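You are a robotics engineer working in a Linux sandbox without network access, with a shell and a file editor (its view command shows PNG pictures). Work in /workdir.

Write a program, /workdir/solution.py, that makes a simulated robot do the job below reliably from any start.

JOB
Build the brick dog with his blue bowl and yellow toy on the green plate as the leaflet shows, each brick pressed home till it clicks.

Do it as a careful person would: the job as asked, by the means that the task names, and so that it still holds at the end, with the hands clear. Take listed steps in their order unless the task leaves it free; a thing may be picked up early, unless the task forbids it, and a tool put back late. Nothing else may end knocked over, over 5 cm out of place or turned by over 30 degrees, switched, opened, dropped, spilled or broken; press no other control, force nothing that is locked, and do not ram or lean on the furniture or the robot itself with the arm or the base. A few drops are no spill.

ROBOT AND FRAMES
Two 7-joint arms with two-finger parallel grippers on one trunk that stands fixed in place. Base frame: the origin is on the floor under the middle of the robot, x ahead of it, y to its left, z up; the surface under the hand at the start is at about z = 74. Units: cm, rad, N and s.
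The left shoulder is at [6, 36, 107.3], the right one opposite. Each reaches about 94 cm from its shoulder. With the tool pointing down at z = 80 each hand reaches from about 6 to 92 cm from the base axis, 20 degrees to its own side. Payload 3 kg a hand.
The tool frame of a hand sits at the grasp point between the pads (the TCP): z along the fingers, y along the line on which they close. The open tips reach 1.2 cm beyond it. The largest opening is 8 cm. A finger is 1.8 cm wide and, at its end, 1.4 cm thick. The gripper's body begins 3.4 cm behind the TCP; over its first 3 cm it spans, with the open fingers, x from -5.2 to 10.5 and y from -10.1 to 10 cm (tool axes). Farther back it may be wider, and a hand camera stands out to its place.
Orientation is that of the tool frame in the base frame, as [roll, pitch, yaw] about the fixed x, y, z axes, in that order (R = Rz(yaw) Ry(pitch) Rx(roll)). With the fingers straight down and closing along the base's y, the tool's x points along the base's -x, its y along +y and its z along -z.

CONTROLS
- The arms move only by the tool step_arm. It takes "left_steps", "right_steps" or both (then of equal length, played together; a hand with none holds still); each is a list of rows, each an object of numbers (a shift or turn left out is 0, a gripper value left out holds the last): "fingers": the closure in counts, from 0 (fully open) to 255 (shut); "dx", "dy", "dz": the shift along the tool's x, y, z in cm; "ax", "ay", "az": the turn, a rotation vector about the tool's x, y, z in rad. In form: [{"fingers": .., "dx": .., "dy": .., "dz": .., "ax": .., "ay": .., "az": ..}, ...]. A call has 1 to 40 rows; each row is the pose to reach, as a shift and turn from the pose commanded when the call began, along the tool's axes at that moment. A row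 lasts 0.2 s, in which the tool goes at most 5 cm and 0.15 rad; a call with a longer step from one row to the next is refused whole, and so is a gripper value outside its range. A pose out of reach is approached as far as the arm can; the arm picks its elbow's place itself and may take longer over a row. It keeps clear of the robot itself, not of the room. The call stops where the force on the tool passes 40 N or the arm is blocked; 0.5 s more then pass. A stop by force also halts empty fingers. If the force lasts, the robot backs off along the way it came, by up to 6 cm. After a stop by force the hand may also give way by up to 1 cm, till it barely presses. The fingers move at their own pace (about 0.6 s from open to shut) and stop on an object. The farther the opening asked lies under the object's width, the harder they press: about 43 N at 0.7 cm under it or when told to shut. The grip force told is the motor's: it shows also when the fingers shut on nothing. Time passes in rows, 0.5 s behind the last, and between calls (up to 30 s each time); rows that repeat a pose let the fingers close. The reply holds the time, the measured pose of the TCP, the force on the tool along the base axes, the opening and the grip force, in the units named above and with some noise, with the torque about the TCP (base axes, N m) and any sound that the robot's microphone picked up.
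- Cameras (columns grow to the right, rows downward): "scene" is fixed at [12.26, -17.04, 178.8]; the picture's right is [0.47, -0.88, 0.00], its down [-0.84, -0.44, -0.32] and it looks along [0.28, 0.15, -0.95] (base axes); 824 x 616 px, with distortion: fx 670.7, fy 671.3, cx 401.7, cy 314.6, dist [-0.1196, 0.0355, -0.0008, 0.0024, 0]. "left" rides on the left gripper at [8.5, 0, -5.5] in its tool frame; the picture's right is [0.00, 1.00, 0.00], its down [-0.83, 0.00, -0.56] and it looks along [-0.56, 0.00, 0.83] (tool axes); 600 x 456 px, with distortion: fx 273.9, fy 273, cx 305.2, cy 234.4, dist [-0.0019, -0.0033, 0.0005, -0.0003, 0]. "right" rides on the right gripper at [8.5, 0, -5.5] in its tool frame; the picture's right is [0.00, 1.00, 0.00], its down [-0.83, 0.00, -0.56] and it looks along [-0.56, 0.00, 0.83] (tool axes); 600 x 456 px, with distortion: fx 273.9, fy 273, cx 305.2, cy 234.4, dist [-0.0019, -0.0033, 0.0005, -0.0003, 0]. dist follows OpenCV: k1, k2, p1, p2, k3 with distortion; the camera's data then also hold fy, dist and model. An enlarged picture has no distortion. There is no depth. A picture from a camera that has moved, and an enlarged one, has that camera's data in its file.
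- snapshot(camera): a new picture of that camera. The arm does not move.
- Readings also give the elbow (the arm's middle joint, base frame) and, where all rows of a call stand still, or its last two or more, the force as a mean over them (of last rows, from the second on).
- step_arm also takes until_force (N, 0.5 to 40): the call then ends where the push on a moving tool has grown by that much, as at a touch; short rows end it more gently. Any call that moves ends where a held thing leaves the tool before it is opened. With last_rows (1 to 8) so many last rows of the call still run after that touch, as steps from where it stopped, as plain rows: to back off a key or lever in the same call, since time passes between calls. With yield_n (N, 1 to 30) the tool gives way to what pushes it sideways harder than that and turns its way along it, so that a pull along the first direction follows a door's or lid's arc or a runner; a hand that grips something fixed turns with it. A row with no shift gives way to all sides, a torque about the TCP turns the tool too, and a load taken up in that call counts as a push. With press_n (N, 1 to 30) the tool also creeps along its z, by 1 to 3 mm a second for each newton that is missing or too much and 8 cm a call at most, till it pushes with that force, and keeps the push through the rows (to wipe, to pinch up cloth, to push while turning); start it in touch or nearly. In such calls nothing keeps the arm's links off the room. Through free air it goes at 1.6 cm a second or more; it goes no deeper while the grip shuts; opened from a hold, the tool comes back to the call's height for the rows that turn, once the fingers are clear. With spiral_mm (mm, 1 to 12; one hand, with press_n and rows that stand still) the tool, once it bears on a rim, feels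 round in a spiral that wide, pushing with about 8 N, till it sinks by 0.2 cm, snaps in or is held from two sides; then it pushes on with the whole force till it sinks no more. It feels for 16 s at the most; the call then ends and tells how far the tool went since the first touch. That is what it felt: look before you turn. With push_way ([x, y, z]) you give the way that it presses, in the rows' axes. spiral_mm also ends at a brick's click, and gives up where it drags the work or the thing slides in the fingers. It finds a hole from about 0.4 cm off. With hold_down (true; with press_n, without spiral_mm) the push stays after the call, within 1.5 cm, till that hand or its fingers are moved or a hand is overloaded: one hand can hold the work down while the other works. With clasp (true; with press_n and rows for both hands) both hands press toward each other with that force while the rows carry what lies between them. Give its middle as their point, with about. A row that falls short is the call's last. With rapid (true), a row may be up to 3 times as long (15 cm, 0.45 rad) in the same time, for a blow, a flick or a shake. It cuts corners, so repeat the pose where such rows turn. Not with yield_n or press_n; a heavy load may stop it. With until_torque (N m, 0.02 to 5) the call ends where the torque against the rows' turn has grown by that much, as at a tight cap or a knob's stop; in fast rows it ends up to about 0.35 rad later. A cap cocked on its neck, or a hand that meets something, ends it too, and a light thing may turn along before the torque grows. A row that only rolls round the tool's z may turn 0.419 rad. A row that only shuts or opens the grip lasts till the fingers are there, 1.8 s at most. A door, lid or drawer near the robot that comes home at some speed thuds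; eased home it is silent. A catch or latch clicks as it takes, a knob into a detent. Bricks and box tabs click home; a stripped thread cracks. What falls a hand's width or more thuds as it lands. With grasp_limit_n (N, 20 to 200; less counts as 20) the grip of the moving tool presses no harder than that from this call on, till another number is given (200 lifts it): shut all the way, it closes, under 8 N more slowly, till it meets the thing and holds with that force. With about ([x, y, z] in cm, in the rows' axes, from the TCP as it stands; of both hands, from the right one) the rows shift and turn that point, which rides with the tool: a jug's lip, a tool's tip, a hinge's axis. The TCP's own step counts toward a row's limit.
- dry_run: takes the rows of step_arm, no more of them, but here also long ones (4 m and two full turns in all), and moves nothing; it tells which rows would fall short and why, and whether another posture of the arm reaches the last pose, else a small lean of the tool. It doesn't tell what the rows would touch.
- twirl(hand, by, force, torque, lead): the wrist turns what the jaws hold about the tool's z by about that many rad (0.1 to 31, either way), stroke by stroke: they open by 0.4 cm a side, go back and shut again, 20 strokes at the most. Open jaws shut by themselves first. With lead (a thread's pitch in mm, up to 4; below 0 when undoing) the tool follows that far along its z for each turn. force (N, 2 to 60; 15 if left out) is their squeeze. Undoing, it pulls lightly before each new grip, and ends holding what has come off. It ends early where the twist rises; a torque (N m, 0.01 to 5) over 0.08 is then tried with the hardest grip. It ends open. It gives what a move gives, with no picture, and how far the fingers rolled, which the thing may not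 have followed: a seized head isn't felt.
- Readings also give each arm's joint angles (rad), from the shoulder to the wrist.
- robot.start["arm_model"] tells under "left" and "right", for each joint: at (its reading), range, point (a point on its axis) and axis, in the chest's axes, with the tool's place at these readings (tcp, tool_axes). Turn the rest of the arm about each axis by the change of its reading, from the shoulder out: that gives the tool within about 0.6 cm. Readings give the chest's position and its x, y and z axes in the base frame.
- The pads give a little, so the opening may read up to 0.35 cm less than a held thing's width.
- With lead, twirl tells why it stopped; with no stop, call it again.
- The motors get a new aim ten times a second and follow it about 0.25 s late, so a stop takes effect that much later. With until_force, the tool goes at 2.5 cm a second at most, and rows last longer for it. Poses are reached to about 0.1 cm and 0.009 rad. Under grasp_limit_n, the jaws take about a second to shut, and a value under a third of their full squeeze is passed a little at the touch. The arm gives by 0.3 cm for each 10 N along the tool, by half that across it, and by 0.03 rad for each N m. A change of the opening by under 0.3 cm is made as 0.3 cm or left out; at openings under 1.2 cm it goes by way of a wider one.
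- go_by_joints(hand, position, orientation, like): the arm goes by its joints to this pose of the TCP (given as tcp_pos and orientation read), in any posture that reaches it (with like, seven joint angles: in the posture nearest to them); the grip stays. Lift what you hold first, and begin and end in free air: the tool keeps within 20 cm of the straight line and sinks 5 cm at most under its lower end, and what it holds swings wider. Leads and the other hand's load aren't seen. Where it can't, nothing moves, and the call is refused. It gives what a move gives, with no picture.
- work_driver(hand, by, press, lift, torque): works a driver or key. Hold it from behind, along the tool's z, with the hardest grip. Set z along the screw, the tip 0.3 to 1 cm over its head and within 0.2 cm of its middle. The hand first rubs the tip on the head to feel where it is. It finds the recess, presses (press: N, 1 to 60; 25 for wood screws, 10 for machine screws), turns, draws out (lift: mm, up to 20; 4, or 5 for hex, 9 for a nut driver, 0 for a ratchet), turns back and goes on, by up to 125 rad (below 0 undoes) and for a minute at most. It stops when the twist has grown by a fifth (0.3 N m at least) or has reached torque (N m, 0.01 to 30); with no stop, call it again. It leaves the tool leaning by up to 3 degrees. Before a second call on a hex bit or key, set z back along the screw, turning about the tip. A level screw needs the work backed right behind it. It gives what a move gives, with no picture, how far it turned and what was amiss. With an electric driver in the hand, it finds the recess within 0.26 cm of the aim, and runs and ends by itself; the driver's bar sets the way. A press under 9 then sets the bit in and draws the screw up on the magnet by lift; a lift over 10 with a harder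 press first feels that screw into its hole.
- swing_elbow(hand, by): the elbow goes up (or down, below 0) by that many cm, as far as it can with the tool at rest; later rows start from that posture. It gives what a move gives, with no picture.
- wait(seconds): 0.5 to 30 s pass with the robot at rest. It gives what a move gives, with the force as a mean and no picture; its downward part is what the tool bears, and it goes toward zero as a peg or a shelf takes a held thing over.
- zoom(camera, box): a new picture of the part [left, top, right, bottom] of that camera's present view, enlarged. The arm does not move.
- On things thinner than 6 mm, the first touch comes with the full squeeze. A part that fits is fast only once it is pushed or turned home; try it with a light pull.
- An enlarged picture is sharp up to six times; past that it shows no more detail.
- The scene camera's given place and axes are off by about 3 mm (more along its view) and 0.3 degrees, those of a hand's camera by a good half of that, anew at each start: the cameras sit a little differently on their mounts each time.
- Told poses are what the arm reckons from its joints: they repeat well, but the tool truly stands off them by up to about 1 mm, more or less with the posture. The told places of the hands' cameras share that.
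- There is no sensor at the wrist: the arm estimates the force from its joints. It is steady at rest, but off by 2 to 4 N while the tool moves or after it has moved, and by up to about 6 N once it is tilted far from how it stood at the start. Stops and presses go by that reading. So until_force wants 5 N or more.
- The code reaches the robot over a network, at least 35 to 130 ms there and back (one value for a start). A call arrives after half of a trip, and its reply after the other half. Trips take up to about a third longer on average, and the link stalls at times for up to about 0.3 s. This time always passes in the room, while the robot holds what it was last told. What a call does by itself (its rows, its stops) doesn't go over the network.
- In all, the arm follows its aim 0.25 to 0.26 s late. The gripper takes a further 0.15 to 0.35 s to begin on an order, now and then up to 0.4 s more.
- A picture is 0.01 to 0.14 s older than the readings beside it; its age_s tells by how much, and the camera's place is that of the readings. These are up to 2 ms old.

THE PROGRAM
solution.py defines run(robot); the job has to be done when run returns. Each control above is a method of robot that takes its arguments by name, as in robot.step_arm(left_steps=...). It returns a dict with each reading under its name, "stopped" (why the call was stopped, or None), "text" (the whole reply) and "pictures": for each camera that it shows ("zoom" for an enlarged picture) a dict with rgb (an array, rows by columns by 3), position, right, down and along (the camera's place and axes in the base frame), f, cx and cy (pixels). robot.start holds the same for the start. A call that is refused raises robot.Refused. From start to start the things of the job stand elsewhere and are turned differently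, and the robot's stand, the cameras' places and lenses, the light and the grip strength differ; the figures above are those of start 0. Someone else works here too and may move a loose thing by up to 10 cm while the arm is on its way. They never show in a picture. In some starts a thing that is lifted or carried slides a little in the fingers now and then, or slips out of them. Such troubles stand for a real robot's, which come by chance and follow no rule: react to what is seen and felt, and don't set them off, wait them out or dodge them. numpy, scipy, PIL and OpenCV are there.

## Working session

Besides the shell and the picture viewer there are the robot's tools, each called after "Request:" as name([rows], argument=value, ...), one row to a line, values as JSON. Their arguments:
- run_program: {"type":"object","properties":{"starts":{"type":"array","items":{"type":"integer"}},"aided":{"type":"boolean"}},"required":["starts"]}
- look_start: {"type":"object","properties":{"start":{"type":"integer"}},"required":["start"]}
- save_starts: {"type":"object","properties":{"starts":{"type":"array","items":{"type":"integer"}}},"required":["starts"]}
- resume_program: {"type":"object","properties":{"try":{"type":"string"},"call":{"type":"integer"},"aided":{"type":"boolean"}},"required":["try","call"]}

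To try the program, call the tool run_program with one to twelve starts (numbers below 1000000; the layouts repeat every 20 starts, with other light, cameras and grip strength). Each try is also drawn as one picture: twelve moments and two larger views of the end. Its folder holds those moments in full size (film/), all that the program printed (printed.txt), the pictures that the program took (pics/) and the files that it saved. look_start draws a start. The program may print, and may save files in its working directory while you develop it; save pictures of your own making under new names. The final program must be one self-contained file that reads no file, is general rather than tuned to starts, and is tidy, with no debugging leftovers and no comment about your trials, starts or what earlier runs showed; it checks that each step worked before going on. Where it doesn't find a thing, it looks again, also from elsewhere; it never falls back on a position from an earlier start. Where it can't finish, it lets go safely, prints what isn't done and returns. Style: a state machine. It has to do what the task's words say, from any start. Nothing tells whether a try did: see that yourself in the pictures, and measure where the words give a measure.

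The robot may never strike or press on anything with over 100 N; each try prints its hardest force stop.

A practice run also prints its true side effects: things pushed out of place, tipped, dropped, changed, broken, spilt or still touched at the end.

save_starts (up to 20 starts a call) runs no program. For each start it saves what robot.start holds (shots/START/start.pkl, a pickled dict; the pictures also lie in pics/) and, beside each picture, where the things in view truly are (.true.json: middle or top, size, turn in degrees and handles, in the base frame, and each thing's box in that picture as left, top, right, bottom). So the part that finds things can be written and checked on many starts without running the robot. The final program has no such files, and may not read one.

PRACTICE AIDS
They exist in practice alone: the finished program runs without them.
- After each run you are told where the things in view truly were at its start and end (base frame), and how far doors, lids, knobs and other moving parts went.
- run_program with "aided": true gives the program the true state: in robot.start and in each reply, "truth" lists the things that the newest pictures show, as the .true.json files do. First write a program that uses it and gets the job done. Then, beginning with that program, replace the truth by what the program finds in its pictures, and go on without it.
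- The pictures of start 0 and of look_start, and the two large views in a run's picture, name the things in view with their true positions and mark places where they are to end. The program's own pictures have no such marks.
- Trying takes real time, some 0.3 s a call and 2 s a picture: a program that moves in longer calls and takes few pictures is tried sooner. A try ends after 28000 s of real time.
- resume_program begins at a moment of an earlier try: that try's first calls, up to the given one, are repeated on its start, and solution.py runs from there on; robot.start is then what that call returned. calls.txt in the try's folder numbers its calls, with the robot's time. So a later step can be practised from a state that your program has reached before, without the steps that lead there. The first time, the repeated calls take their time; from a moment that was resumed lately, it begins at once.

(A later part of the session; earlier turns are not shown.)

```bash
cd /workdir && wc -l src/*.py && cat build.sh
```

```text
   146 src/a_base.py
   125 src/b_shape.py
   181 src/c_view.py
   350 src/d_find.py
   164 src/e_model.py
   173 src/f_room.py
   250 src/g_arm.py
   167 src/h_plan.py
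   624 src/i_job.py
    95 src/z_dev.py
  2275 total
#!/bin/bash
# build.sh [final]
cd /workdir
if [ "$1" = final ]; then cat src/[a-y]_*.py > solution.py; else cat src/[a-z]_*.py > solution.py; fi
python -m py_compile solution.py && wc -l solution.py
```

```bash
cd /workdir && cat src/a_base.py src/b_shape.py
```

```text
"""Builds the brick dog, his bowl and his toy on the green plate.

Lengths are in cm, angles in rad, forces in N. Poses are 4x4 matrices.
"""
from collections import Counter, namedtuple
from enum import Enum, auto
from functools import lru_cache
from itertools import product

import cv2
import numpy as np
from scipy.ndimage import distance_transform_edt
from scipy.spatial import KDTree
from scipy.spatial.transform import Rotation

# ---------------------------------------------------------------- the kit and the leaflet

TABLE = 74.0
PITCH = 1.6
BRICK, PLATE = 1.92, 0.64
PLAY = 0.04
STUD_HEIGHT, STUD_RADIUS, HOLE_RADIUS = 0.425, 0.47, 0.289
WALL, TUBE_RADIUS = 0.29, 0.65

# A kind of part: its studs along the dog, its studs across him and its height.
Kind = namedtuple("Kind", "colour along across height")
# A part in the model: its first column and row on the plate, and the height of its underside.
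Step = namedtuple("Step", "kind column row level")

BASE = Step(Kind("green", 12, 6, PLATE), 0, 0, 0.0)
STEPS = (
    Step(Kind("white", 2, 2, BRICK), 1, 2, PLATE),
    Step(Kind("white", 2, 2, BRICK), 7, 2, PLATE),
    Step(Kind("yellow", 2, 2, BRICK), 10, 0, PLATE),
    Step(Kind("blue", 2, 2, BRICK), 10, 4, PLATE),
    Step(Kind("orange", 2, 2, PLATE), 10, 4, PLATE + BRICK),
    Step(Kind("brown", 8, 2, PLATE), 1, 2, PLATE + BRICK),
    Step(Kind("brown", 4, 2, BRICK), 1, 2, 2 * PLATE + BRICK),
    Step(Kind("white", 2, 2, BRICK), 5, 2, 2 * PLATE + BRICK),
    Step(Kind("brown", 2, 2, BRICK), 7, 2, 2 * PLATE + BRICK),
    Step(Kind("black", 2, 2, PLATE), 3, 2, 2 * PLATE + 2 * BRICK),
    Step(Kind("red", 2, 2, PLATE), 7, 2, 2 * PLATE + 2 * BRICK),
    Step(Kind("brown", 1, 2, BRICK), 1, 2, 2 * PLATE + 2 * BRICK),
    Step(Kind("beige", 3, 2, BRICK), 7, 2, 3 * PLATE + 2 * BRICK),
    Step(Kind("white", 1, 2, PLATE), 1, 2, 2 * PLATE + 3 * BRICK),
    Step(Kind("black", 1, 2, PLATE), 9, 2, 3 * PLATE + 3 * BRICK),
    Step(Kind("brown", 2, 2, BRICK), 7, 2, 3 * PLATE + 3 * BRICK),
    Step(Kind("black", 1, 2, BRICK), 7, 2, 3 * PLATE + 4 * BRICK),
)
# The nose sits on the snout's overhang, so a hard push on it levers the snout off.
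SNOUT, NOSE = 12, 14
KINDS = tuple(dict.fromkeys(step.kind for step in STEPS))


def name_of(kind):
    small, large = sorted((kind.along, kind.across))
    return f"{kind.colour} {small}x{large} {'brick' if kind.height == BRICK else 'plate'}"


def size_of(kind):
    return np.array([kind.along * PITCH - PLAY, kind.across * PITCH - PLAY, kind.height])


def box_of(kind):
    """The lowest and the highest corner of a part, without its studs."""
    return size_of(kind) * [-0.5, -0.5, 0], size_of(kind) * [0.5, 0.5, 1]


def seat_of(step):
    """The middle of the part's underside, from the middle of the green plate's underside."""
    return np.array([(step.column + (step.kind.along - BASE.kind.along) / 2) * PITCH,
                     (step.row + (step.kind.across - BASE.kind.across) / 2) * PITCH, step.level])


# ---------------------------------------------------------------- poses

def pose_of(position=(0, 0, 0), turn=(0, 0, 0)):
    pose = np.eye(4)
    pose[:3, :3] = Rotation.from_rotvec(turn).as_matrix()
    pose[:3, 3] = position
    return pose


def flat_pose(x, y, z, yaw):
    return pose_of((x, y, z), (0, 0, yaw))


def inverse(pose):
    result = np.eye(4)
    result[:3, :3] = pose[:3, :3].T
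    result[:3, 3] = -pose[:3, :3].T @ pose[:3, 3]
    return result


def apply(pose, points):
    return np.asarray(points) @ pose[:3, :3].T + pose[:3, 3]


def offset(origin, pose):
    """The shift and the turn that lead from one pose to another, in the axes of the first."""
    relative = inverse(origin) @ pose
    return np.r_[relative[:3, 3], Rotation.from_matrix(relative[:3, :3]).as_rotvec()]


def moved(pose, change):
    return pose @ pose_of(change[:3], change[3:])


def shifted(pose, shift):
    return pose_of(shift) @ pose


def raised(pose, height):
    return shifted(pose, (0, 0, height))


def distance(pose, other):
    return float(np.linalg.norm(pose[:3, 3] - other[:3, 3]))


def yaw_of(pose):
    return float(np.arctan2(pose[1, 0], pose[0, 0]))


def levelled(pose):
    return flat_pose(*pose[:2, 3], TABLE, yaw_of(pose))


def hand_pose(position, heading, lean=0.0):
    """The tool pointing down, its camera looking along the heading; a lean above 0 lifts the camera."""
    return pose_of(position, (0, 0, heading)) @ pose_of(turn=(0, np.pi + lean, 0))


def heading_of(tool):
    return float(np.arctan2(-tool[0, 1], tool[1, 1]))


def wrap(angle, period=2 * np.pi):
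    return (angle + period / 2) % period - period / 2


def corners_of(low, high):
    return np.array([[x, y, z] for x in (low[0], high[0]) for y in (low[1], high[1])
                     for z in (low[2], high[2])], float)


# ---------------------------------------------------------------- shapes

def circle(count):
    angles = (np.arange(count) + 0.5) * 2 * np.pi / count
    return np.c_[np.cos(angles), np.sin(angles), np.zeros(count)]


class Shape:
    """Parts joined to one body, with points along the edges that a camera can see."""

    def __init__(self, parts, with_underside=False):
        self.boxes, studs, samples = [], [], []
        for index, (kind, seat) in enumerate(parts):
            low, high = seat + box_of(kind)[0] + [0, 0, PLAY], seat + box_of(kind)[1]
            self.boxes.append((low, high))
            studs.append(self._grid(kind.along, kind.across) + seat + [0, 0, kind.height])
            details = [self._rings(studs[-1] + [0, 0, STUD_HEIGHT - rounding], radius)
                       for radius, rounding in ((HOLE_RADIUS, 0), (STUD_RADIUS, 0.015))]
            if with_underside:
                tubes = self._grid(kind.along - 1, kind.across - 1) + seat + [0, 0, PLAY]
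                details += [self._rings(tubes, radius) for radius in (STUD_RADIUS, TUBE_RADIUS)]
                details += self._box_edges(low + [WALL, WALL, 0], (high - low - 2 * WALL) * [1, 1, 0])
            for is_detail, edges in enumerate((self._box_edges(low, high - low), details)):
                samples += [np.c_[points, tangents, np.tile((index, is_detail), (len(points), 1))] for points, tangents in edges]
        self.studs = np.concatenate(studs)
        samples = np.concatenate(samples)
        self.points, self.tangents = samples[:, :3], samples[:, 3:6]
        self.owner, self.is_detail = samples[:, 6].astype(int), samples[:, 7] > 0
        tops = self.studs[:, None] + circle(8) * STUD_RADIUS + [0, 0, STUD_HEIGHT - 0.02]
        self.outline = np.concatenate([*(corners_of(*box) for box in self.boxes), tops.reshape(-1, 3)])

    @staticmethod
    def _grid(columns, rows):
        places = [[i - (columns - 1) / 2, j - (rows - 1) / 2, 0] for i in range(columns) for j in range(rows)]
        return np.reshape(places, (-1, 3)) * PITCH

    @staticmethod
    def _rings(centres, radius):
        spokes = circle(14)
        return (centres[:, None] + spokes * radius).reshape(-1, 3), np.tile(np.cross([0, 0, 1], spokes), (len(centres), 1))

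    @staticmethod
    def _box_edges(low, size):
        for way in np.eye(3)[size > 0]:
            count = max(3, int(size @ way / 0.16))
            run = np.outer((np.arange(count) + 0.5) / count, size * way)
            for corner in np.unique(corners_of(low, low + size * (1 - way)), axis=0):
                yield corner + run, np.tile(way, (count, 1))

    def hides(self, points, eye):
        """Which of the points the body hides from the eye; all in the body's frame."""
        rays = eye - points
        rays[np.abs(rays) < 1e-9] = 1e-9
        hidden = np.zeros(len(points), bool)
        for low, high in self.boxes:
            a, b = (low + 0.008 - points) / rays, (high - 0.008 - points) / rays
            hidden |= np.maximum(np.minimum(a, b).max(1), 0) < np.minimum(np.maximum(a, b).min(1), 1)
        left = np.flatnonzero(~hidden)
        start, ray = points[left, None], rays[left, None]
        a = (self.studs[:, 2] - start[..., 2]) / ray[..., 2]
        b = a + (STUD_HEIGHT - 0.02) / ray[..., 2]
        first, last = np.maximum(np.minimum(a, b), 0), np.minimum(np.maximum(a, b), 1)
        to_stud = self.studs[:, :2] - start[..., :2]
        nearest = np.clip((to_stud * ray[..., :2]).sum(-1) / (ray[..., :2] ** 2).sum(-1), first, last)
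        miss = np.linalg.norm(to_stud - nearest[..., None] * ray[..., :2], axis=-1)
        hidden[left] = ((first < last) & (miss < STUD_RADIUS)).any(1)
        return hidden


@lru_cache(maxsize=None)
def part_shape(kind):
    return Shape([(kind, np.zeros(3))], with_underside=True)


@lru_cache(maxsize=None)
def model_shape(count):
    """The green plate with the first so many parts on it."""
    return Shape([(step.kind, seat_of(step)) for step in (BASE, *STEPS[:count])])


def finger_boxes(opening):
    """The palm, the pads and the links between them, as boxes in the tool's frame."""
    half = opening / 2
    yield corners_of((-2.5, -10.5, -5.0), (2.6, 10.5, -3.15))
    for side in (-1, 1):
        yield corners_of((-1.0, side * (half - 0.12), -0.6), (0.95, side * (half + 1.6), 1.22))
        yield corners_of((-1.05, side * (half + 0.6), -1.6), (1.05, side * (half + 2.1), 0.0))
        yield corners_of((-1.15, side * (half + 0.4), -3.4), (1.15, side * (half + 2.8), -1.2))


def box_points(low, high, step=0.7):
    """Points all over the faces of a box."""
    axes = [np.linspace(a, b, int(abs(b - a) / step) + 2) for a, b in zip(low, high)]
    grid = np.stack(np.meshgrid(*axes, indexing="ij"), -1)
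    outer = np.ones(grid.shape[:3], bool)
    outer[1:-1, 1:-1, 1:-1] = False
    return grid[outer]


@lru_cache(maxsize=None)
def part_points(kind):
    return box_points(*box_of(kind), 0.4)


HAND_BODY = np.concatenate([
    box_points((-2.4, -10.3, -7.0), (2.4, 10.3, -3.4)),
    box_points((-3.3, -10.3, -11.0), (3.3, 10.3, -7.0), 1.5),
    box_points((-5.3, -1.9, -8.0), (-2.4, 1.9, -4.0)),
    box_points((2.4, -1.5, -10.0), (10.8, 1.5, -4.3)),
    *(circle(40) * radius + [0, 0, z] for radius, z in ((10.0, -11.0), (10.0, -16.0), (7.0, -22.0))),
])
FINGERTIP = 1.2
FINGER = np.concatenate([
    box_points((-0.9, 0.0, -0.4), (0.9, 1.4, FINGERTIP), 0.45),
    box_points((-0.9, 0.0, -1.1), (0.9, 2.0, -0.7), 0.45),
    box_points((-1.1, 1.0, -3.4), (1.1, 2.6, -1.5)),
])


def hand_points(opening):
    """Points all over the hand, in the tool's frame."""
    finger = FINGER + [0, opening / 2, 0]
    return np.concatenate([HAND_BODY, finger, finger * [1, -1, 1]])
```

```bash
cd /workdir && cat src/h_plan.py
```

```text
# ---------------------------------------------------------------- choosing grasps and places

# A way to take a thing: the tool's pose, the opening beforehand, and how the part will then sit in the hand.
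Grasp = namedtuple("Grasp", "cost arm tool opening load")
DETOUR = 10.0
HOVER = 7.0
RELEASE = 0.9


def grip(kind, pose, closing, skew=0.0, lean=0.0, slide=0.0, shy=0.0):
    """The tool's pose for taking a part with the pads closing along that direction.

    slide: how far from the part's middle; shy: how far the fingers stay back.
    """
    turn = flat_pose(0, 0, 0, np.arctan2(-closing[0], closing[1]) + skew) @ pose_of(turn=(np.arcsin(closing[2]), 0, 0))
    lengthwise = max(pose[:3, :3].T, key=lambda axis: abs(axis @ turn[:3, 0]))
    centre = apply(pose, (0, 0, kind.height / 2)) + slide * lengthwise
    floor = apply(pose, corners_of(*box_of(kind)))[:, 2].min()
    back = max(0.9, FINGERTIP + (floor + 0.14 + 0.9 * abs(np.sin(lean)) - centre[2]) / np.cos(lean))
    return shifted(turn @ hand_pose((0, 0, 0), 0, lean), centre) @ pose_of((0, 0, -back - shy))


def closings(kind, pose, variety):
    """Directions in which the pads can close on a part, each with the part's axis and the angle between the two."""
    for axis, sign in product((1, 0, 2) if variety or kind.along == kind.across else (1,), (1, -1)):
        way = sign * pose[:3, axis]
        slope = np.arcsin(np.clip(way[2], -1, 1))
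        for roll in {np.clip(slope, -0.45, 0.45), 0.0 if abs(slope) > 0.08 else slope}:
            if abs(slope - roll) < 0.5 and size_of(kind)[axis] < 7:
                yield np.r_[way[:2] * np.cos(roll) / np.cos(slope), np.sin(roll)], axis, abs(slope - roll)


def grips(kind, pose, variety):
    """Ways to hold a part, each with a cost, the tool's pose and the load.

    variety: 0 for straight across the dog alone; 1 for askew, leaning, by an end or crosswise too; 2 for all there is.
    """
    end = (kind.along - 2) * PITCH / 2
    skews = (0,) if kind.along > 3 else (0, -0.3, 0.3, -0.55, 0.55, -0.78, 0.78)[:(1, 5, 7)[variety]]
    leans = (0, 0.3, -0.25, 0.55, *LEANS)[:(1, 4, 6)[variety]]
    if kind.along > 3:
        slides = (0, -end / 2, end / 2, -end, end, -end - 1.4, end + 1.4)[:(1, 5, 7)[variety]]
    else:
        slides = (0, -0.7, 0.7, -1.4, 1.4)[:(1, 1, 5)[variety]]
    shies = (0, 0.3, 0.6)[:(1, 1, 3)[variety]]
    for closing, axis, misfit in closings(kind, pose, variety):
        part = pose @ flat_pose(0, 0, 0, np.pi / 2) if kind.along == kind.across and axis == 0 else pose
        for skew, lean, slide, shy in product(skews, leans, slides if axis or kind.along < 4 else (0,), shies):
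            tool = grip(kind, pose, closing, skew, lean, slide, shy)
            load = Load(kind, inverse(tool) @ part)
            bite = load.bite
            if load.outline[:, 2].min() > -3.0 and bite > 0.25:
                detours = 0 if load.ready else 1 + 0.6 * load.tilt_left if load.rights_itself else 2 if load.upside_down else 4
                awkward = 14 * abs(skew) + 8 * abs(lean) + 0.3 * abs(slide) + 4 * shy + 6 * misfit + 30 * max(0, 0.45 - bite)
                yield DETOUR * detours + awkward, tool, load


def grasps(room, arms, thing, built, variety, refused=lambda arm, tool: False):
    """The best few ways for these arms to take a part from among the other things."""
    pose = levelled(thing.pose) if thing.upright else thing.pose
    relief = Relief(room, pose[:3, 3], built, [thing])
    found = []
    for cost, tool, load in sorted(grips(thing.kind, pose, variety), key=lambda way: way[0]):
        if len(found) > 7 and cost > found[7].cost:
            break
        strains = [np.inf if refused(arm, tool) else arm.strain(tool) for arm in arms]
        if min(strains) < np.inf:
            crowding, opening = min((relief.crowding(apply(tool, hand_points(load.width + spare))) + more, load.width + spare)
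                                    for spare, more in ((1.6, 0), (0.8, 0.7)) if load.width + spare <= 8.05 or more)
            found += [Grasp(cost + crowding + strain, arm, tool, opening, load)
                      for arm, strain in zip(arms, strains) if crowding + strain < np.inf and opening <= 8]
            found.sort(key=lambda grasp: grasp.cost)
    return found[:8]


def squared_up(pose):
    """A part's pose in the tool's frame once the pads have turned it to lie flat against them."""
    axis = max(pose[:3, :3].T, key=lambda axis: abs(axis[1]))
    turn = np.cross(axis * np.sign(axis[1]), [0, 1, 0])
    sine = max(np.linalg.norm(turn), 1e-9)
    return pose_of(turn=turn * np.arcsin(sine) / sine) @ pose


def seat_pose(model, step, quarter):
    return model @ flat_pose(*seat_of(step), quarter * np.pi / 2)


def seatings(room, arm, load):
    """The ways to set the load on the next step's seat, the best first: each a cost and the part's quarter turns."""
    step = STEPS[room.built]
    relief = Relief(room, room.model[:3, 3], None)
    beside_dog = seat_of(step)[1] != 0
    found = []
    for quarter in range(4) if beside_dog else (0, 2):
        tool = seat_pose(room.model, step, quarter) @ inverse(load.pose)
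        camera = apply(inverse(room.model), apply(tool, (6, 0, 0)))
        off_plate = np.maximum(np.abs(camera[:2]) - size_of(BASE.kind)[:2] / 2, 0).sum()
        cost = relief.crowding(apply(tool, hand_points(2 * PITCH + RELEASE))) + arm.strain(tool) + 0.3 * off_plate
        if cost < np.inf:
            found.append((cost + 0.1 * abs(arm.wrist_turn(tool) - arm.wrist_turn(arm.aim)), quarter))
    return sorted(found)


def sidestep(count):
    """The way, in the model's axes, that leads from that step's seat away from a neighbour that touches it."""
    step = STEPS[count]
    for other in STEPS[:count]:
        if other.row == step.row and other.level + other.kind.height > step.level + 0.1:
            if other.column + other.kind.along == step.column:
                return np.array([1.0, 0, 0])
            if other.column == step.column + step.kind.along:
                return np.array([-1.0, 0, 0])
    return np.zeros(3)


def free_spot(room, arm, taker, refused):
    """A tool pose in which the arm can set its load down so that the taker gets at it at any time, or None."""
    load, resting = arm.load, arm.load.resting()
    (x0, y0), (x1, y1) = room.table.min(0), room.table.max(0)
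    places = [np.array([x, y]) for x in np.arange(x0, x1, 3.0) for y in np.arange(y0, y1, 3.0)]
    radius = np.linalg.norm(size_of(load.kind)[:2]) / 2
    places = [place for place in places if room.inset(place) > radius + 4
              and 33 < np.linalg.norm(place - taker.shoulder) < 68 and 31 < np.linalg.norm(place - arm.shoulder) < 70]
    if not places:
        return None
    places.sort(key=lambda place: np.linalg.norm(place - arm.aim[:2, 3]) + 0.5 * np.linalg.norm(place - room.model[:2, 3]))
    relief = Relief(room, np.array(places), len(STEPS))
    demands = ((0.0, 2.4), (1.0, 2.4), (4.0, 2.4), (9.0, 1.2))
    for (tolerated, margin), place, heading in product(demands, places, np.arange(8) * np.pi / 4):
        tool = flat_pose(*place, TABLE, heading) @ resting
        if arm.strain(tool) > tolerated or relief.gaps(apply(tool, load.outline), margin).min() < -0.01 or refused(arm, tool):
            continue
        part = levelled(tool @ load.pose)
        again = min(relief.crowding(apply(next_, hand_points(4.8))) + taker.strain(next_)
                    for next_ in (grip(load.kind, part, sign * part[:3, 1]) for sign in (1, -1)))
        if again + relief.crowding(apply(tool, hand_points(min(8.0, arm.opening + 1.6)))) <= tolerated:
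            return tool
    return None


# Where the hands meet to pass a part, and how far apart they start.
MEETING, APART = np.array([44.0, 0.0, 102.0]), 7.0


def hanging(arm, tool):
    """The pose, pointing down, from which the arm tips its hand up to point across at the other one."""
    side = np.sign(arm.shoulder[1])
    return shifted(pose_of(turn=(side * np.pi / 2, 0, 0)) @ shifted(tool, -tool[:3, 3]), MEETING + [0, side * 19, -2])


def handovers(giver, taker):
    """Ways to pass an upside-down load, the best first: the giver's pose and the taker's grasp from the other side."""
    kind, found = giver.load.kind, []
    givers_hand = KDTree(apply(inverse(giver.load.pose), hand_points(min(8.0, giver.opening + 1.6))))
    across = pose_of(turn=(-np.sign(giver.shoulder[1]) * np.pi / 2, 0, 0))
    for cost, held, load in grips(kind, np.eye(4), 1):
        if cost < DETOUR + 1.5 and all(givers_hand.query(apply(held, hand_points(load.width + spare)))[0].min() > 0.45
                                       for spare in (0, 1.6)):
            for heading in np.arange(16) * np.pi / 8:
                give = shifted(across @ hand_pose((0, 0, 0), heading), MEETING)
                take = give @ giver.load.pose @ held
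                turns = [abs(arm.wrist_turn(hanging(arm, tool))) for arm, tool in ((giver, give), (taker, take))]
                if max(turns) < WRIST_RANGE:
                    found.append((give, Grasp(cost + max(turns), taker, take, min(8.0, load.width + 1.6), load)))
    return sorted(found, key=lambda way: way[1].cost)
```

```bash
cd /workdir && cat src/f_room.py src/e_model.py
```

```text
# ---------------------------------------------------------------- what stands where

class Room:
    """The table, the leaflet, the model and the loose things, as last seen."""

    def __init__(self):
        self.table = self.leaflet = self.model = None
        self.built = 0
        self.things = []

    def block_surroundings(self, view):
        """Masks out all that is off the table or behind the leaflet."""
        view.blocked |= 1 - view.silhouette_ahead(np.c_[self.table, np.full(len(self.table), TABLE)])
        if self.leaflet is not None:
            view.blocked |= view.silhouette_ahead(apply(self.leaflet, LEAFLET), 2)

    def inset(self, place):
        """How far the place lies inside the table's edge."""
        return cv2.pointPolygonTest(self.table, (float(place[0]), float(place[1])), True)

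    def surplus(self, kind):
        """How many more loose parts of that kind are known than the model still needs."""
        return sum(thing.kind == kind for thing in self.things) - sum(step.kind == kind for step in STEPS[self.built:])

    def on_model(self, thing):
        """Whether any of the thing lies over the green plate."""
        places = apply(inverse(self.model), np.r_[thing.outline, [thing.centre]])[:, :2]
        return bool((np.abs(places) < size_of(BASE.kind)[:2] / 2 - 0.25).all(1).any())

    def hidden_share(self, thing, eye):
        """How much of the thing the model hides from that place."""
        local = inverse(self.model)
        upper = thing.outline[thing.outline[:, 2] >= thing.centre[2]]
        return model_shape(self.built).hides(apply(local, upper), apply(local, eye)).mean()

    def model_mask(self, tints):
        grow = 2 * int(0.2 * tints.view.scale_at(self.model[:3, 3])) + 3
        model = paint_model(tints.view, self.model, self.built) >= 0
        return cv2.dilate(np.uint8(model), np.ones((grow, grow), np.uint8)) > 0

    def unexplained(self, tints):
        """Forgets the things that the view shows to be gone; gives the patches that no known thing accounts for."""
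        view = tints.view
        model = self.model_mask(tints)
        explained = model.copy()
        for thing in list(self.things):
            pixels = view.project(thing.outline)
            in_view = view.shows(pixels).mean()
            if in_view == 0 or view.depths(thing.outline).min() < 2:
                continue
            shown = (view.silhouette(thing.outline) > 0) & (view.blocked == 0) & ~model
            scale = view.scale_at(thing.centre)
            filled = tints.filled[shown].mean() if shown.sum() > 1.5 * scale ** 2 else 1.0
            if in_view == 1 and (filled < 0.7 or thing.kind is None) or in_view > 0.5 and filled < 0.25:
                self.things.remove(thing)
            else:
                explained |= view.silhouette(thing.outline, int(0.45 * scale) + 1) > 0
        return list(tints.blobs(~explained))

    def read(self, tints, wanted):
        """Takes note of the things on the table in the patches that reach into the mask, and gives them."""
        view, model, found = tints.view, self.model_mask(tints), []
        patches = [(patch, scale, view.shows_whole(patch)) for patch, scale in tints.blobs(~model)]
        blocked, view.blocked = view.blocked, view.blocked | model
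        while patches:
            patch, scale, whole = patches.pop()
            if not (patch & wanted).any():
                continue
            part = recognise(tints, patch, whole)
            found.append(part or lump_of(view, patch))
            if part:
                rest = patch & (view.silhouette(part.outline, int(0.15 * scale) + 1) == 0)
                patches += [(piece, scale, whole) for piece, _ in tints.blobs(rest) if tints.shady[piece].mean() < 0.5]
        view.blocked = blocked
        return [thing for thing in found if self.add(thing)]

    def fallen(self, tints, kind, wanted, ignored=()):
        """The part of that kind that lies anyhow, on the model or off it, where it reaches into the mask; or None."""
        view, colour, shape = tints.view, COLOUR_NAMES.index(kind.colour), model_shape(self.built)
        fit = fit_model([view], self.built, self.model, 0.3)
        model = fit.pose if fit.support > 0.4 and distance(fit.pose, self.model) < 0.6 else self.model
        owners, misses = paint_model(view, model, self.built), colour_distances(tints.tints)
        to_model = np.take_along_axis(misses, np.intp(STEP_COLOURS[owners])[..., None], -1)[..., 0]
        foreign = (misses[..., colour] < 0.35) & ((owners < 0) | (misses[..., colour] + 0.03 < to_model))
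        for thing in self.things:
            if thing.upright and thing.score > SURE and thing not in ignored:
                foreign &= view.silhouette(thing.outline, 2) == 0
        relief = Relief(self, view.eye, self.built, [*ignored, *(thing for thing in self.things if thing.kind is None)])
        behind = Edges(view, shape, model, most=4000)
        showing = behind.agreement(model) if len(behind.points) else np.zeros(0)

        def doubt(part):
            local = inverse(part.pose)
            hidden = part_shape(kind).hides(apply(local @ model, behind.points), apply(local, view.eye))
            return max(0, showing[hidden].sum() / (hidden.sum() + 20) - 0.25) + 0.25 * (not self.bears(part, relief))

        view.covers, parts = [(shape, model)], []
        for patch, _ in tints.blobs(foreign, 1.0):
            if (patch & wanted).any():
                floors = relief.floors(view.eye, view.on_level(pixels_of(patch).mean(0), TABLE))
                guesses = [thing.pose for thing in ignored if thing.kind == kind]
                parts.append(recognise_fallen(tints, patch, kind, floors, guesses, doubt))
        return best_of(filter(None, parts), LIKELY)

    def bears(self, part, relief):
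        """Whether the part can rest in that pose: borne round its middle, and neither inside the model nor the table."""
        points = np.r_[apply(part.pose, part_points(part.kind)), part.outline]
        local = apply(inverse(self.model), points)
        inside = max(np.minimum(local - low, high - local).min(1).max() for low, high in model_shape(self.built).boxes)
        borne = np.float32(points[relief.gaps(points, 0.2) < 0.55, :2])
        return (max(inside, TABLE - points[:, 2].min()) < 0.55 and len(borne) > 2
                and cv2.pointPolygonTest(cv2.convexHull(borne), part.centre[:2].tolist(), True) > -0.4)

    def add(self, thing):
        """A part takes the place of what was thought to lie there; a lump does not push out a part."""
        near = [other for other in self.things if np.linalg.norm((other.centre - thing.centre)[:2]) < 1.6]
        if thing.kind is None and any(other.kind for other in near):
            return False
        thing.inspected = any(other.inspected for other in near)
        self.things = [other for other in self.things if other not in near] + [thing]
        return True


class Relief:
    """The height of everything on the table round some places."""

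    CELL, BORDER = 0.2, 22.0

    def __init__(self, room, places, built, ignored=()):
        places = np.atleast_2d(places)[:, :2]
        self.origin = places.min(0) - self.BORDER
        self.size = np.int32((np.ptp(places, axis=0) + 2 * self.BORDER) / self.CELL)
        self.heights = np.zeros(self.size, np.float32)
        self.grown = {}
        solids = [thing.outline for thing in room.things if thing not in ignored]
        if built is not None:
            solids += [apply(room.model, corners_of(low, high + [0, 0, STUD_HEIGHT]))
                       for low, high in model_shape(built).boxes]
        for solid in sorted(solids, key=lambda points: points[:, 2].max()):
            hull = cv2.convexHull(np.float32((solid[:, 1::-1] - self.origin[::-1]) / self.CELL))
            cv2.fillConvexPoly(self.heights, np.int32(np.round(hull * 8)), solid[:, 2].max() - TABLE, shift=3)
        if room.leaflet is not None:
            x, y = (self.origin[axis] - room.leaflet[axis, 3] + np.arange(self.size[axis]) * self.CELL for axis in (0, 1))
            back, side = (np.add.outer(x * room.leaflet[0, axis], y * room.leaflet[1, axis]) for axis in (0, 1))
            depth, half, top = LEAFLET.max(0)
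            paper = np.clip(back * LEAFLET_SLOPE, 0, top) * (back < depth + 1) * (np.abs(side) < half + 1)
            self.heights = np.maximum(self.heights, np.float32(paper))

    def gaps(self, points, margin):
        """How far each point lies over whatever is within the margin of it."""
        if margin not in self.grown:
            size = 2 * round(margin / self.CELL) + 1
            wide = cv2.dilate(self.heights, cv2.getStructuringElement(cv2.MORPH_ELLIPSE, (size, size)))
            self.grown[margin] = TABLE + wide + 0.5 * margin * (wide > 0)
        cells = np.clip(np.int32(np.round((points[..., :2] - self.origin) / self.CELL)), 0, self.size - 1)
        return points[..., 2] - self.grown[margin][cells[..., 0], cells[..., 1]]

    def floors(self, eye, spot):
        """The heights that a part can lie on if it shows in front of that spot of the table."""
        ray = np.linspace(spot, eye, 150)
        gaps = self.gaps(ray, 0.2)
        seen = np.arange(len(ray)) > np.flatnonzero(gaps < 0).max(initial=-1)
        levels = (ray[:, 2] - gaps)[seen & (gaps < 2.2)]
        return [levels[np.round(levels / 1.5) == band].mean() for band in np.unique(np.round(levels / 1.5))]

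    def crowding(self, points):
        """A cost for how near the points come to anything; infinite where they would touch."""
        for margin, cost in ((1.2, 0.0), (0.8, 0.5), (0.4, 2.0), (0.2, 6.0)):
            if self.gaps(points, margin).min() > 0:
                return cost
        return np.inf


# ---------------------------------------------------------------- the green plate and what is built on it

def paint_model(view, pose, count):
    """For each pixel the number of the model's part that shows there: 0 for the plate, -1 for none."""
    owners = np.full(view.blocked.shape, -1, np.int8)
    boxes = model_shape(count).boxes
    eye = apply(inverse(pose), view.eye)
    for index in sorted(range(len(boxes)), key=lambda i: (round(boxes[i][0][2], 1), -abs(sum(boxes[i])[0] / 2 - eye[0]))):
        low, high = boxes[index]
        owners[view.silhouette(apply(pose, corners_of(low, high + [0, 0, 0.15]))) > 0] = index
    return owners


STEP_COLOURS = np.int8([COLOUR_NAMES.index(step.kind.colour) for step in (BASE, *STEPS)])


def colour_agreement(tints, pose, count):
    """How well, from 0 to 1, the view's colours agree with the model in that pose, and on how many cm^2."""
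    owners = paint_model(tints.view, pose, count)
    expected = (owners >= 0) & (tints.view.blocked == 0)
    same = expected & (tints.labels == STEP_COLOURS[owners])
    total = (expected | tints.of("green")).sum()
    share = (0.6 * same.sum() + 0.4 * (expected & tints.filled).sum()) / max(1, total)
    return share, total / tints.view.scale_at(pose[:3, 3]) ** 2


def plate_guesses(tints):
    """Poses in which the plate would cover the green that the view shows."""
    green = cv2.morphologyEx(np.uint8(tints.of("green")), cv2.MORPH_OPEN, np.ones((3, 3), np.uint8)) > 0
    green &= largest_patch(cv2.dilate(np.uint8(green), np.ones((15, 15), np.uint8)))
    if green.sum() < 400:
        return
    places = tints.view.on_level(pixels_of(green), TABLE + PLATE)[:, :2]
    middle, extent, angle = cv2.minAreaRect(np.float32(places))
    for quarter in range(4):
        seen = flat_pose(*middle, TABLE, np.radians(angle) + quarter * np.pi / 2)
        spare = (size_of(BASE.kind)[:2] - (extent[::-1] if quarter % 2 else extent)) / 2
        if spare.min() > -1.5:
            for x in {-spare[0], spare[0]} if abs(spare[0]) > 0.3 else {0}:
                for y in {-spare[1], spare[1]} if abs(spare[1]) > 0.3 else {0}:
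                    yield seen @ pose_of((x, y, 0))


def fit_model(views, count, guess, reach):
    return fit_edges(views, model_shape(count), guess, (1, 1, 0.12, 0.004, 0.004, 0.2), reach, levelled(guess))


def find_model(tints, count, known=None):
    """The fit of the model in the view, or None. The studs repeat, so the colours choose among the likely poses."""
    def agreement(pose):
        return colour_agreement(tints, pose, count)[0]

    guesses = sorted(plate_guesses(tints), key=agreement, reverse=True)[:2]
    fits = [] if known is None else [fit_model([tints.view], count, known, 0.3)]
    for guess in guesses:
        if fits and distance(guess, fits[0].pose) < 0.6 and abs(wrap(yaw_of(guess) - yaw_of(fits[0].pose))) < 0.06:
            break
        fits.append(fit_model([tints.view], count, guess, 0.45))
    marks = [agreement(fit.pose) + 0.3 * fit.support for fit in fits]
    if known is not None and distance(fits[0].pose, known) < 0.6:
        marks[0] += 0.02
    best = fits[int(np.argmax(marks))] if fits else None
    return best if best and best.support > 0.3 and agreement(best.pose) > 0.7 else None


def presence(view, pose, count):
    """How much better, from -1 to 1, the view shows that step's part on the model than what it is to cover."""
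    shape = model_shape(count + 1)
    own, bare = Edges(view, shape, pose, [count + 1]), Edges(view, model_shape(count), pose, most=9999)
    covered = shape.hides(bare.points, apply(inverse(pose), view.eye))
    if len(own.points) < 20 or covered.sum() < 20:
        return 0.0
    return float(own.agreement(pose).mean() - bare.agreement(pose)[covered].mean())


def has_risen(view, pose, count, place, height):
    """Whether the view shows the model's parts under that place lifted by so much."""
    shape, local = model_shape(count), apply(inverse(pose), place)
    gaps = [np.linalg.norm(np.clip(local, low, high) - local) for low, high in shape.boxes]
    owners = np.flatnonzero(np.array(gaps) < min(gaps) + 0.3)
    stayed, risen = (fit_edges([view], shape, raised(pose, rise), np.repeat((0.1, 0.03), 3), 0.12, owners=owners).support
                     for rise in (0, height))
    return risen > max(0.4, stayed + 0.1)


def studs_under(count):
    """The studs that that step's part goes onto."""
    step, studs = STEPS[count], model_shape(count).studs
    return studs[(np.abs(studs - seat_of(step)) < size_of(step.kind) * [0.5, 0.5, 0.1]).all(1)]


# ---------------------------------------------------------------- the part in the fingers

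# How far the hand can lean either way close over the table.
LEANS = (-0.42, 0.8)


class Load(namedtuple("Load", "kind pose")):
    """A part with its pose in the tool's frame."""

    @property
    def outline(self):
        return apply(self.pose, part_shape(self.kind).outline)

    @property
    def width(self):
        return float(np.ptp(self.outline[:, 1]))

    @property
    def bite(self):
        """How deep the part reaches in between the pads, on the side where it is less."""
        points = apply(self.pose, part_points(self.kind))
        depths = np.minimum(FINGERTIP - points[:, 2], 1.2 - np.abs(points[:, 0]))
        across = points[:, 1] - points[:, 1].mean()
        return min(depths[side * across > 0.3 * np.ptp(across)].max() for side in (-1, 1))

    @property
    def ready(self):
        """Whether it is held upright, by its middle and across the dog, so that it can go straight onto the model."""
        return abs(self.pose[0, 0]) > 0.995 and self.pose[2, 2] < -0.995 and abs(self.pose[0, 3]) < 0.65

    @property
    def upside_down(self):
        return self.pose[2, 2] > 0.9

    @property
    def tilt_left(self):
        """How far it still tilts when the hand leans as far as it can to bring the studs up."""
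        lean = np.clip(np.arctan2(self.pose[0, 2], -self.pose[2, 2]), *LEANS)
        return np.arccos(np.clip((hand_pose((0, 0, 0), 0, lean) @ self.pose)[2, 2], -1, 1))

    @property
    def rights_itself(self):
        return self.tilt_left < 0.5

    def resting(self):
        """The tool's pose for setting it down at the origin: so that it ends upright, or else flat on a face."""
        axis = self.pose[:3, 2 if abs(self.pose[1, 2]) < 0.7 else 0]
        lean = np.arctan2(axis[0], -axis[2])
        if not self.rights_itself:
            lean = np.mean(LEANS) + wrap(lean - np.mean(LEANS), np.pi / 2)
        tool = hand_pose((0, 0, 0), 0, np.clip(lean, *LEANS))
        outline, hand = apply(tool, self.outline), apply(tool, hand_points(self.width))
        return shifted(tool, -np.r_[outline[:, :2].mean(0), min(outline[:, 2].min(), hand[:, 2].min() - 0.1)])


def fit_load(view, load):
    """Fits the part in the fingers, where it may have slid or turned."""
    shape, expected = part_shape(load.kind), view.tool @ load.pose

    def best_fit(turn, sideways):
        spread = np.repeat((0.25, turn), 3)
        fits = [fit_edges([view], shape, shifted(expected, view.tool[:3, :3] @ (0, side, slide)), spread, 0.2)
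                for slide in np.arange(-0.9, 1.3, 0.3) for side in sideways]
        best = max(fits, key=lambda fit: fit.support).pose
        return fit_edges([view], shape, best, spread, 0.08, shifted(expected, best[:3, 3] - expected[:3, 3]))

    fit = best_fit(0.005, (0,))
    for turn, sideways, margin in ((0.005, (-0.25, 0.25), 0.0), (0.15, (0,), 0.1)):
        if fit.support < 0.72:
            other = best_fit(turn, sideways)
            fit = other if other.support > fit.support + margin else fit
    return fit
```

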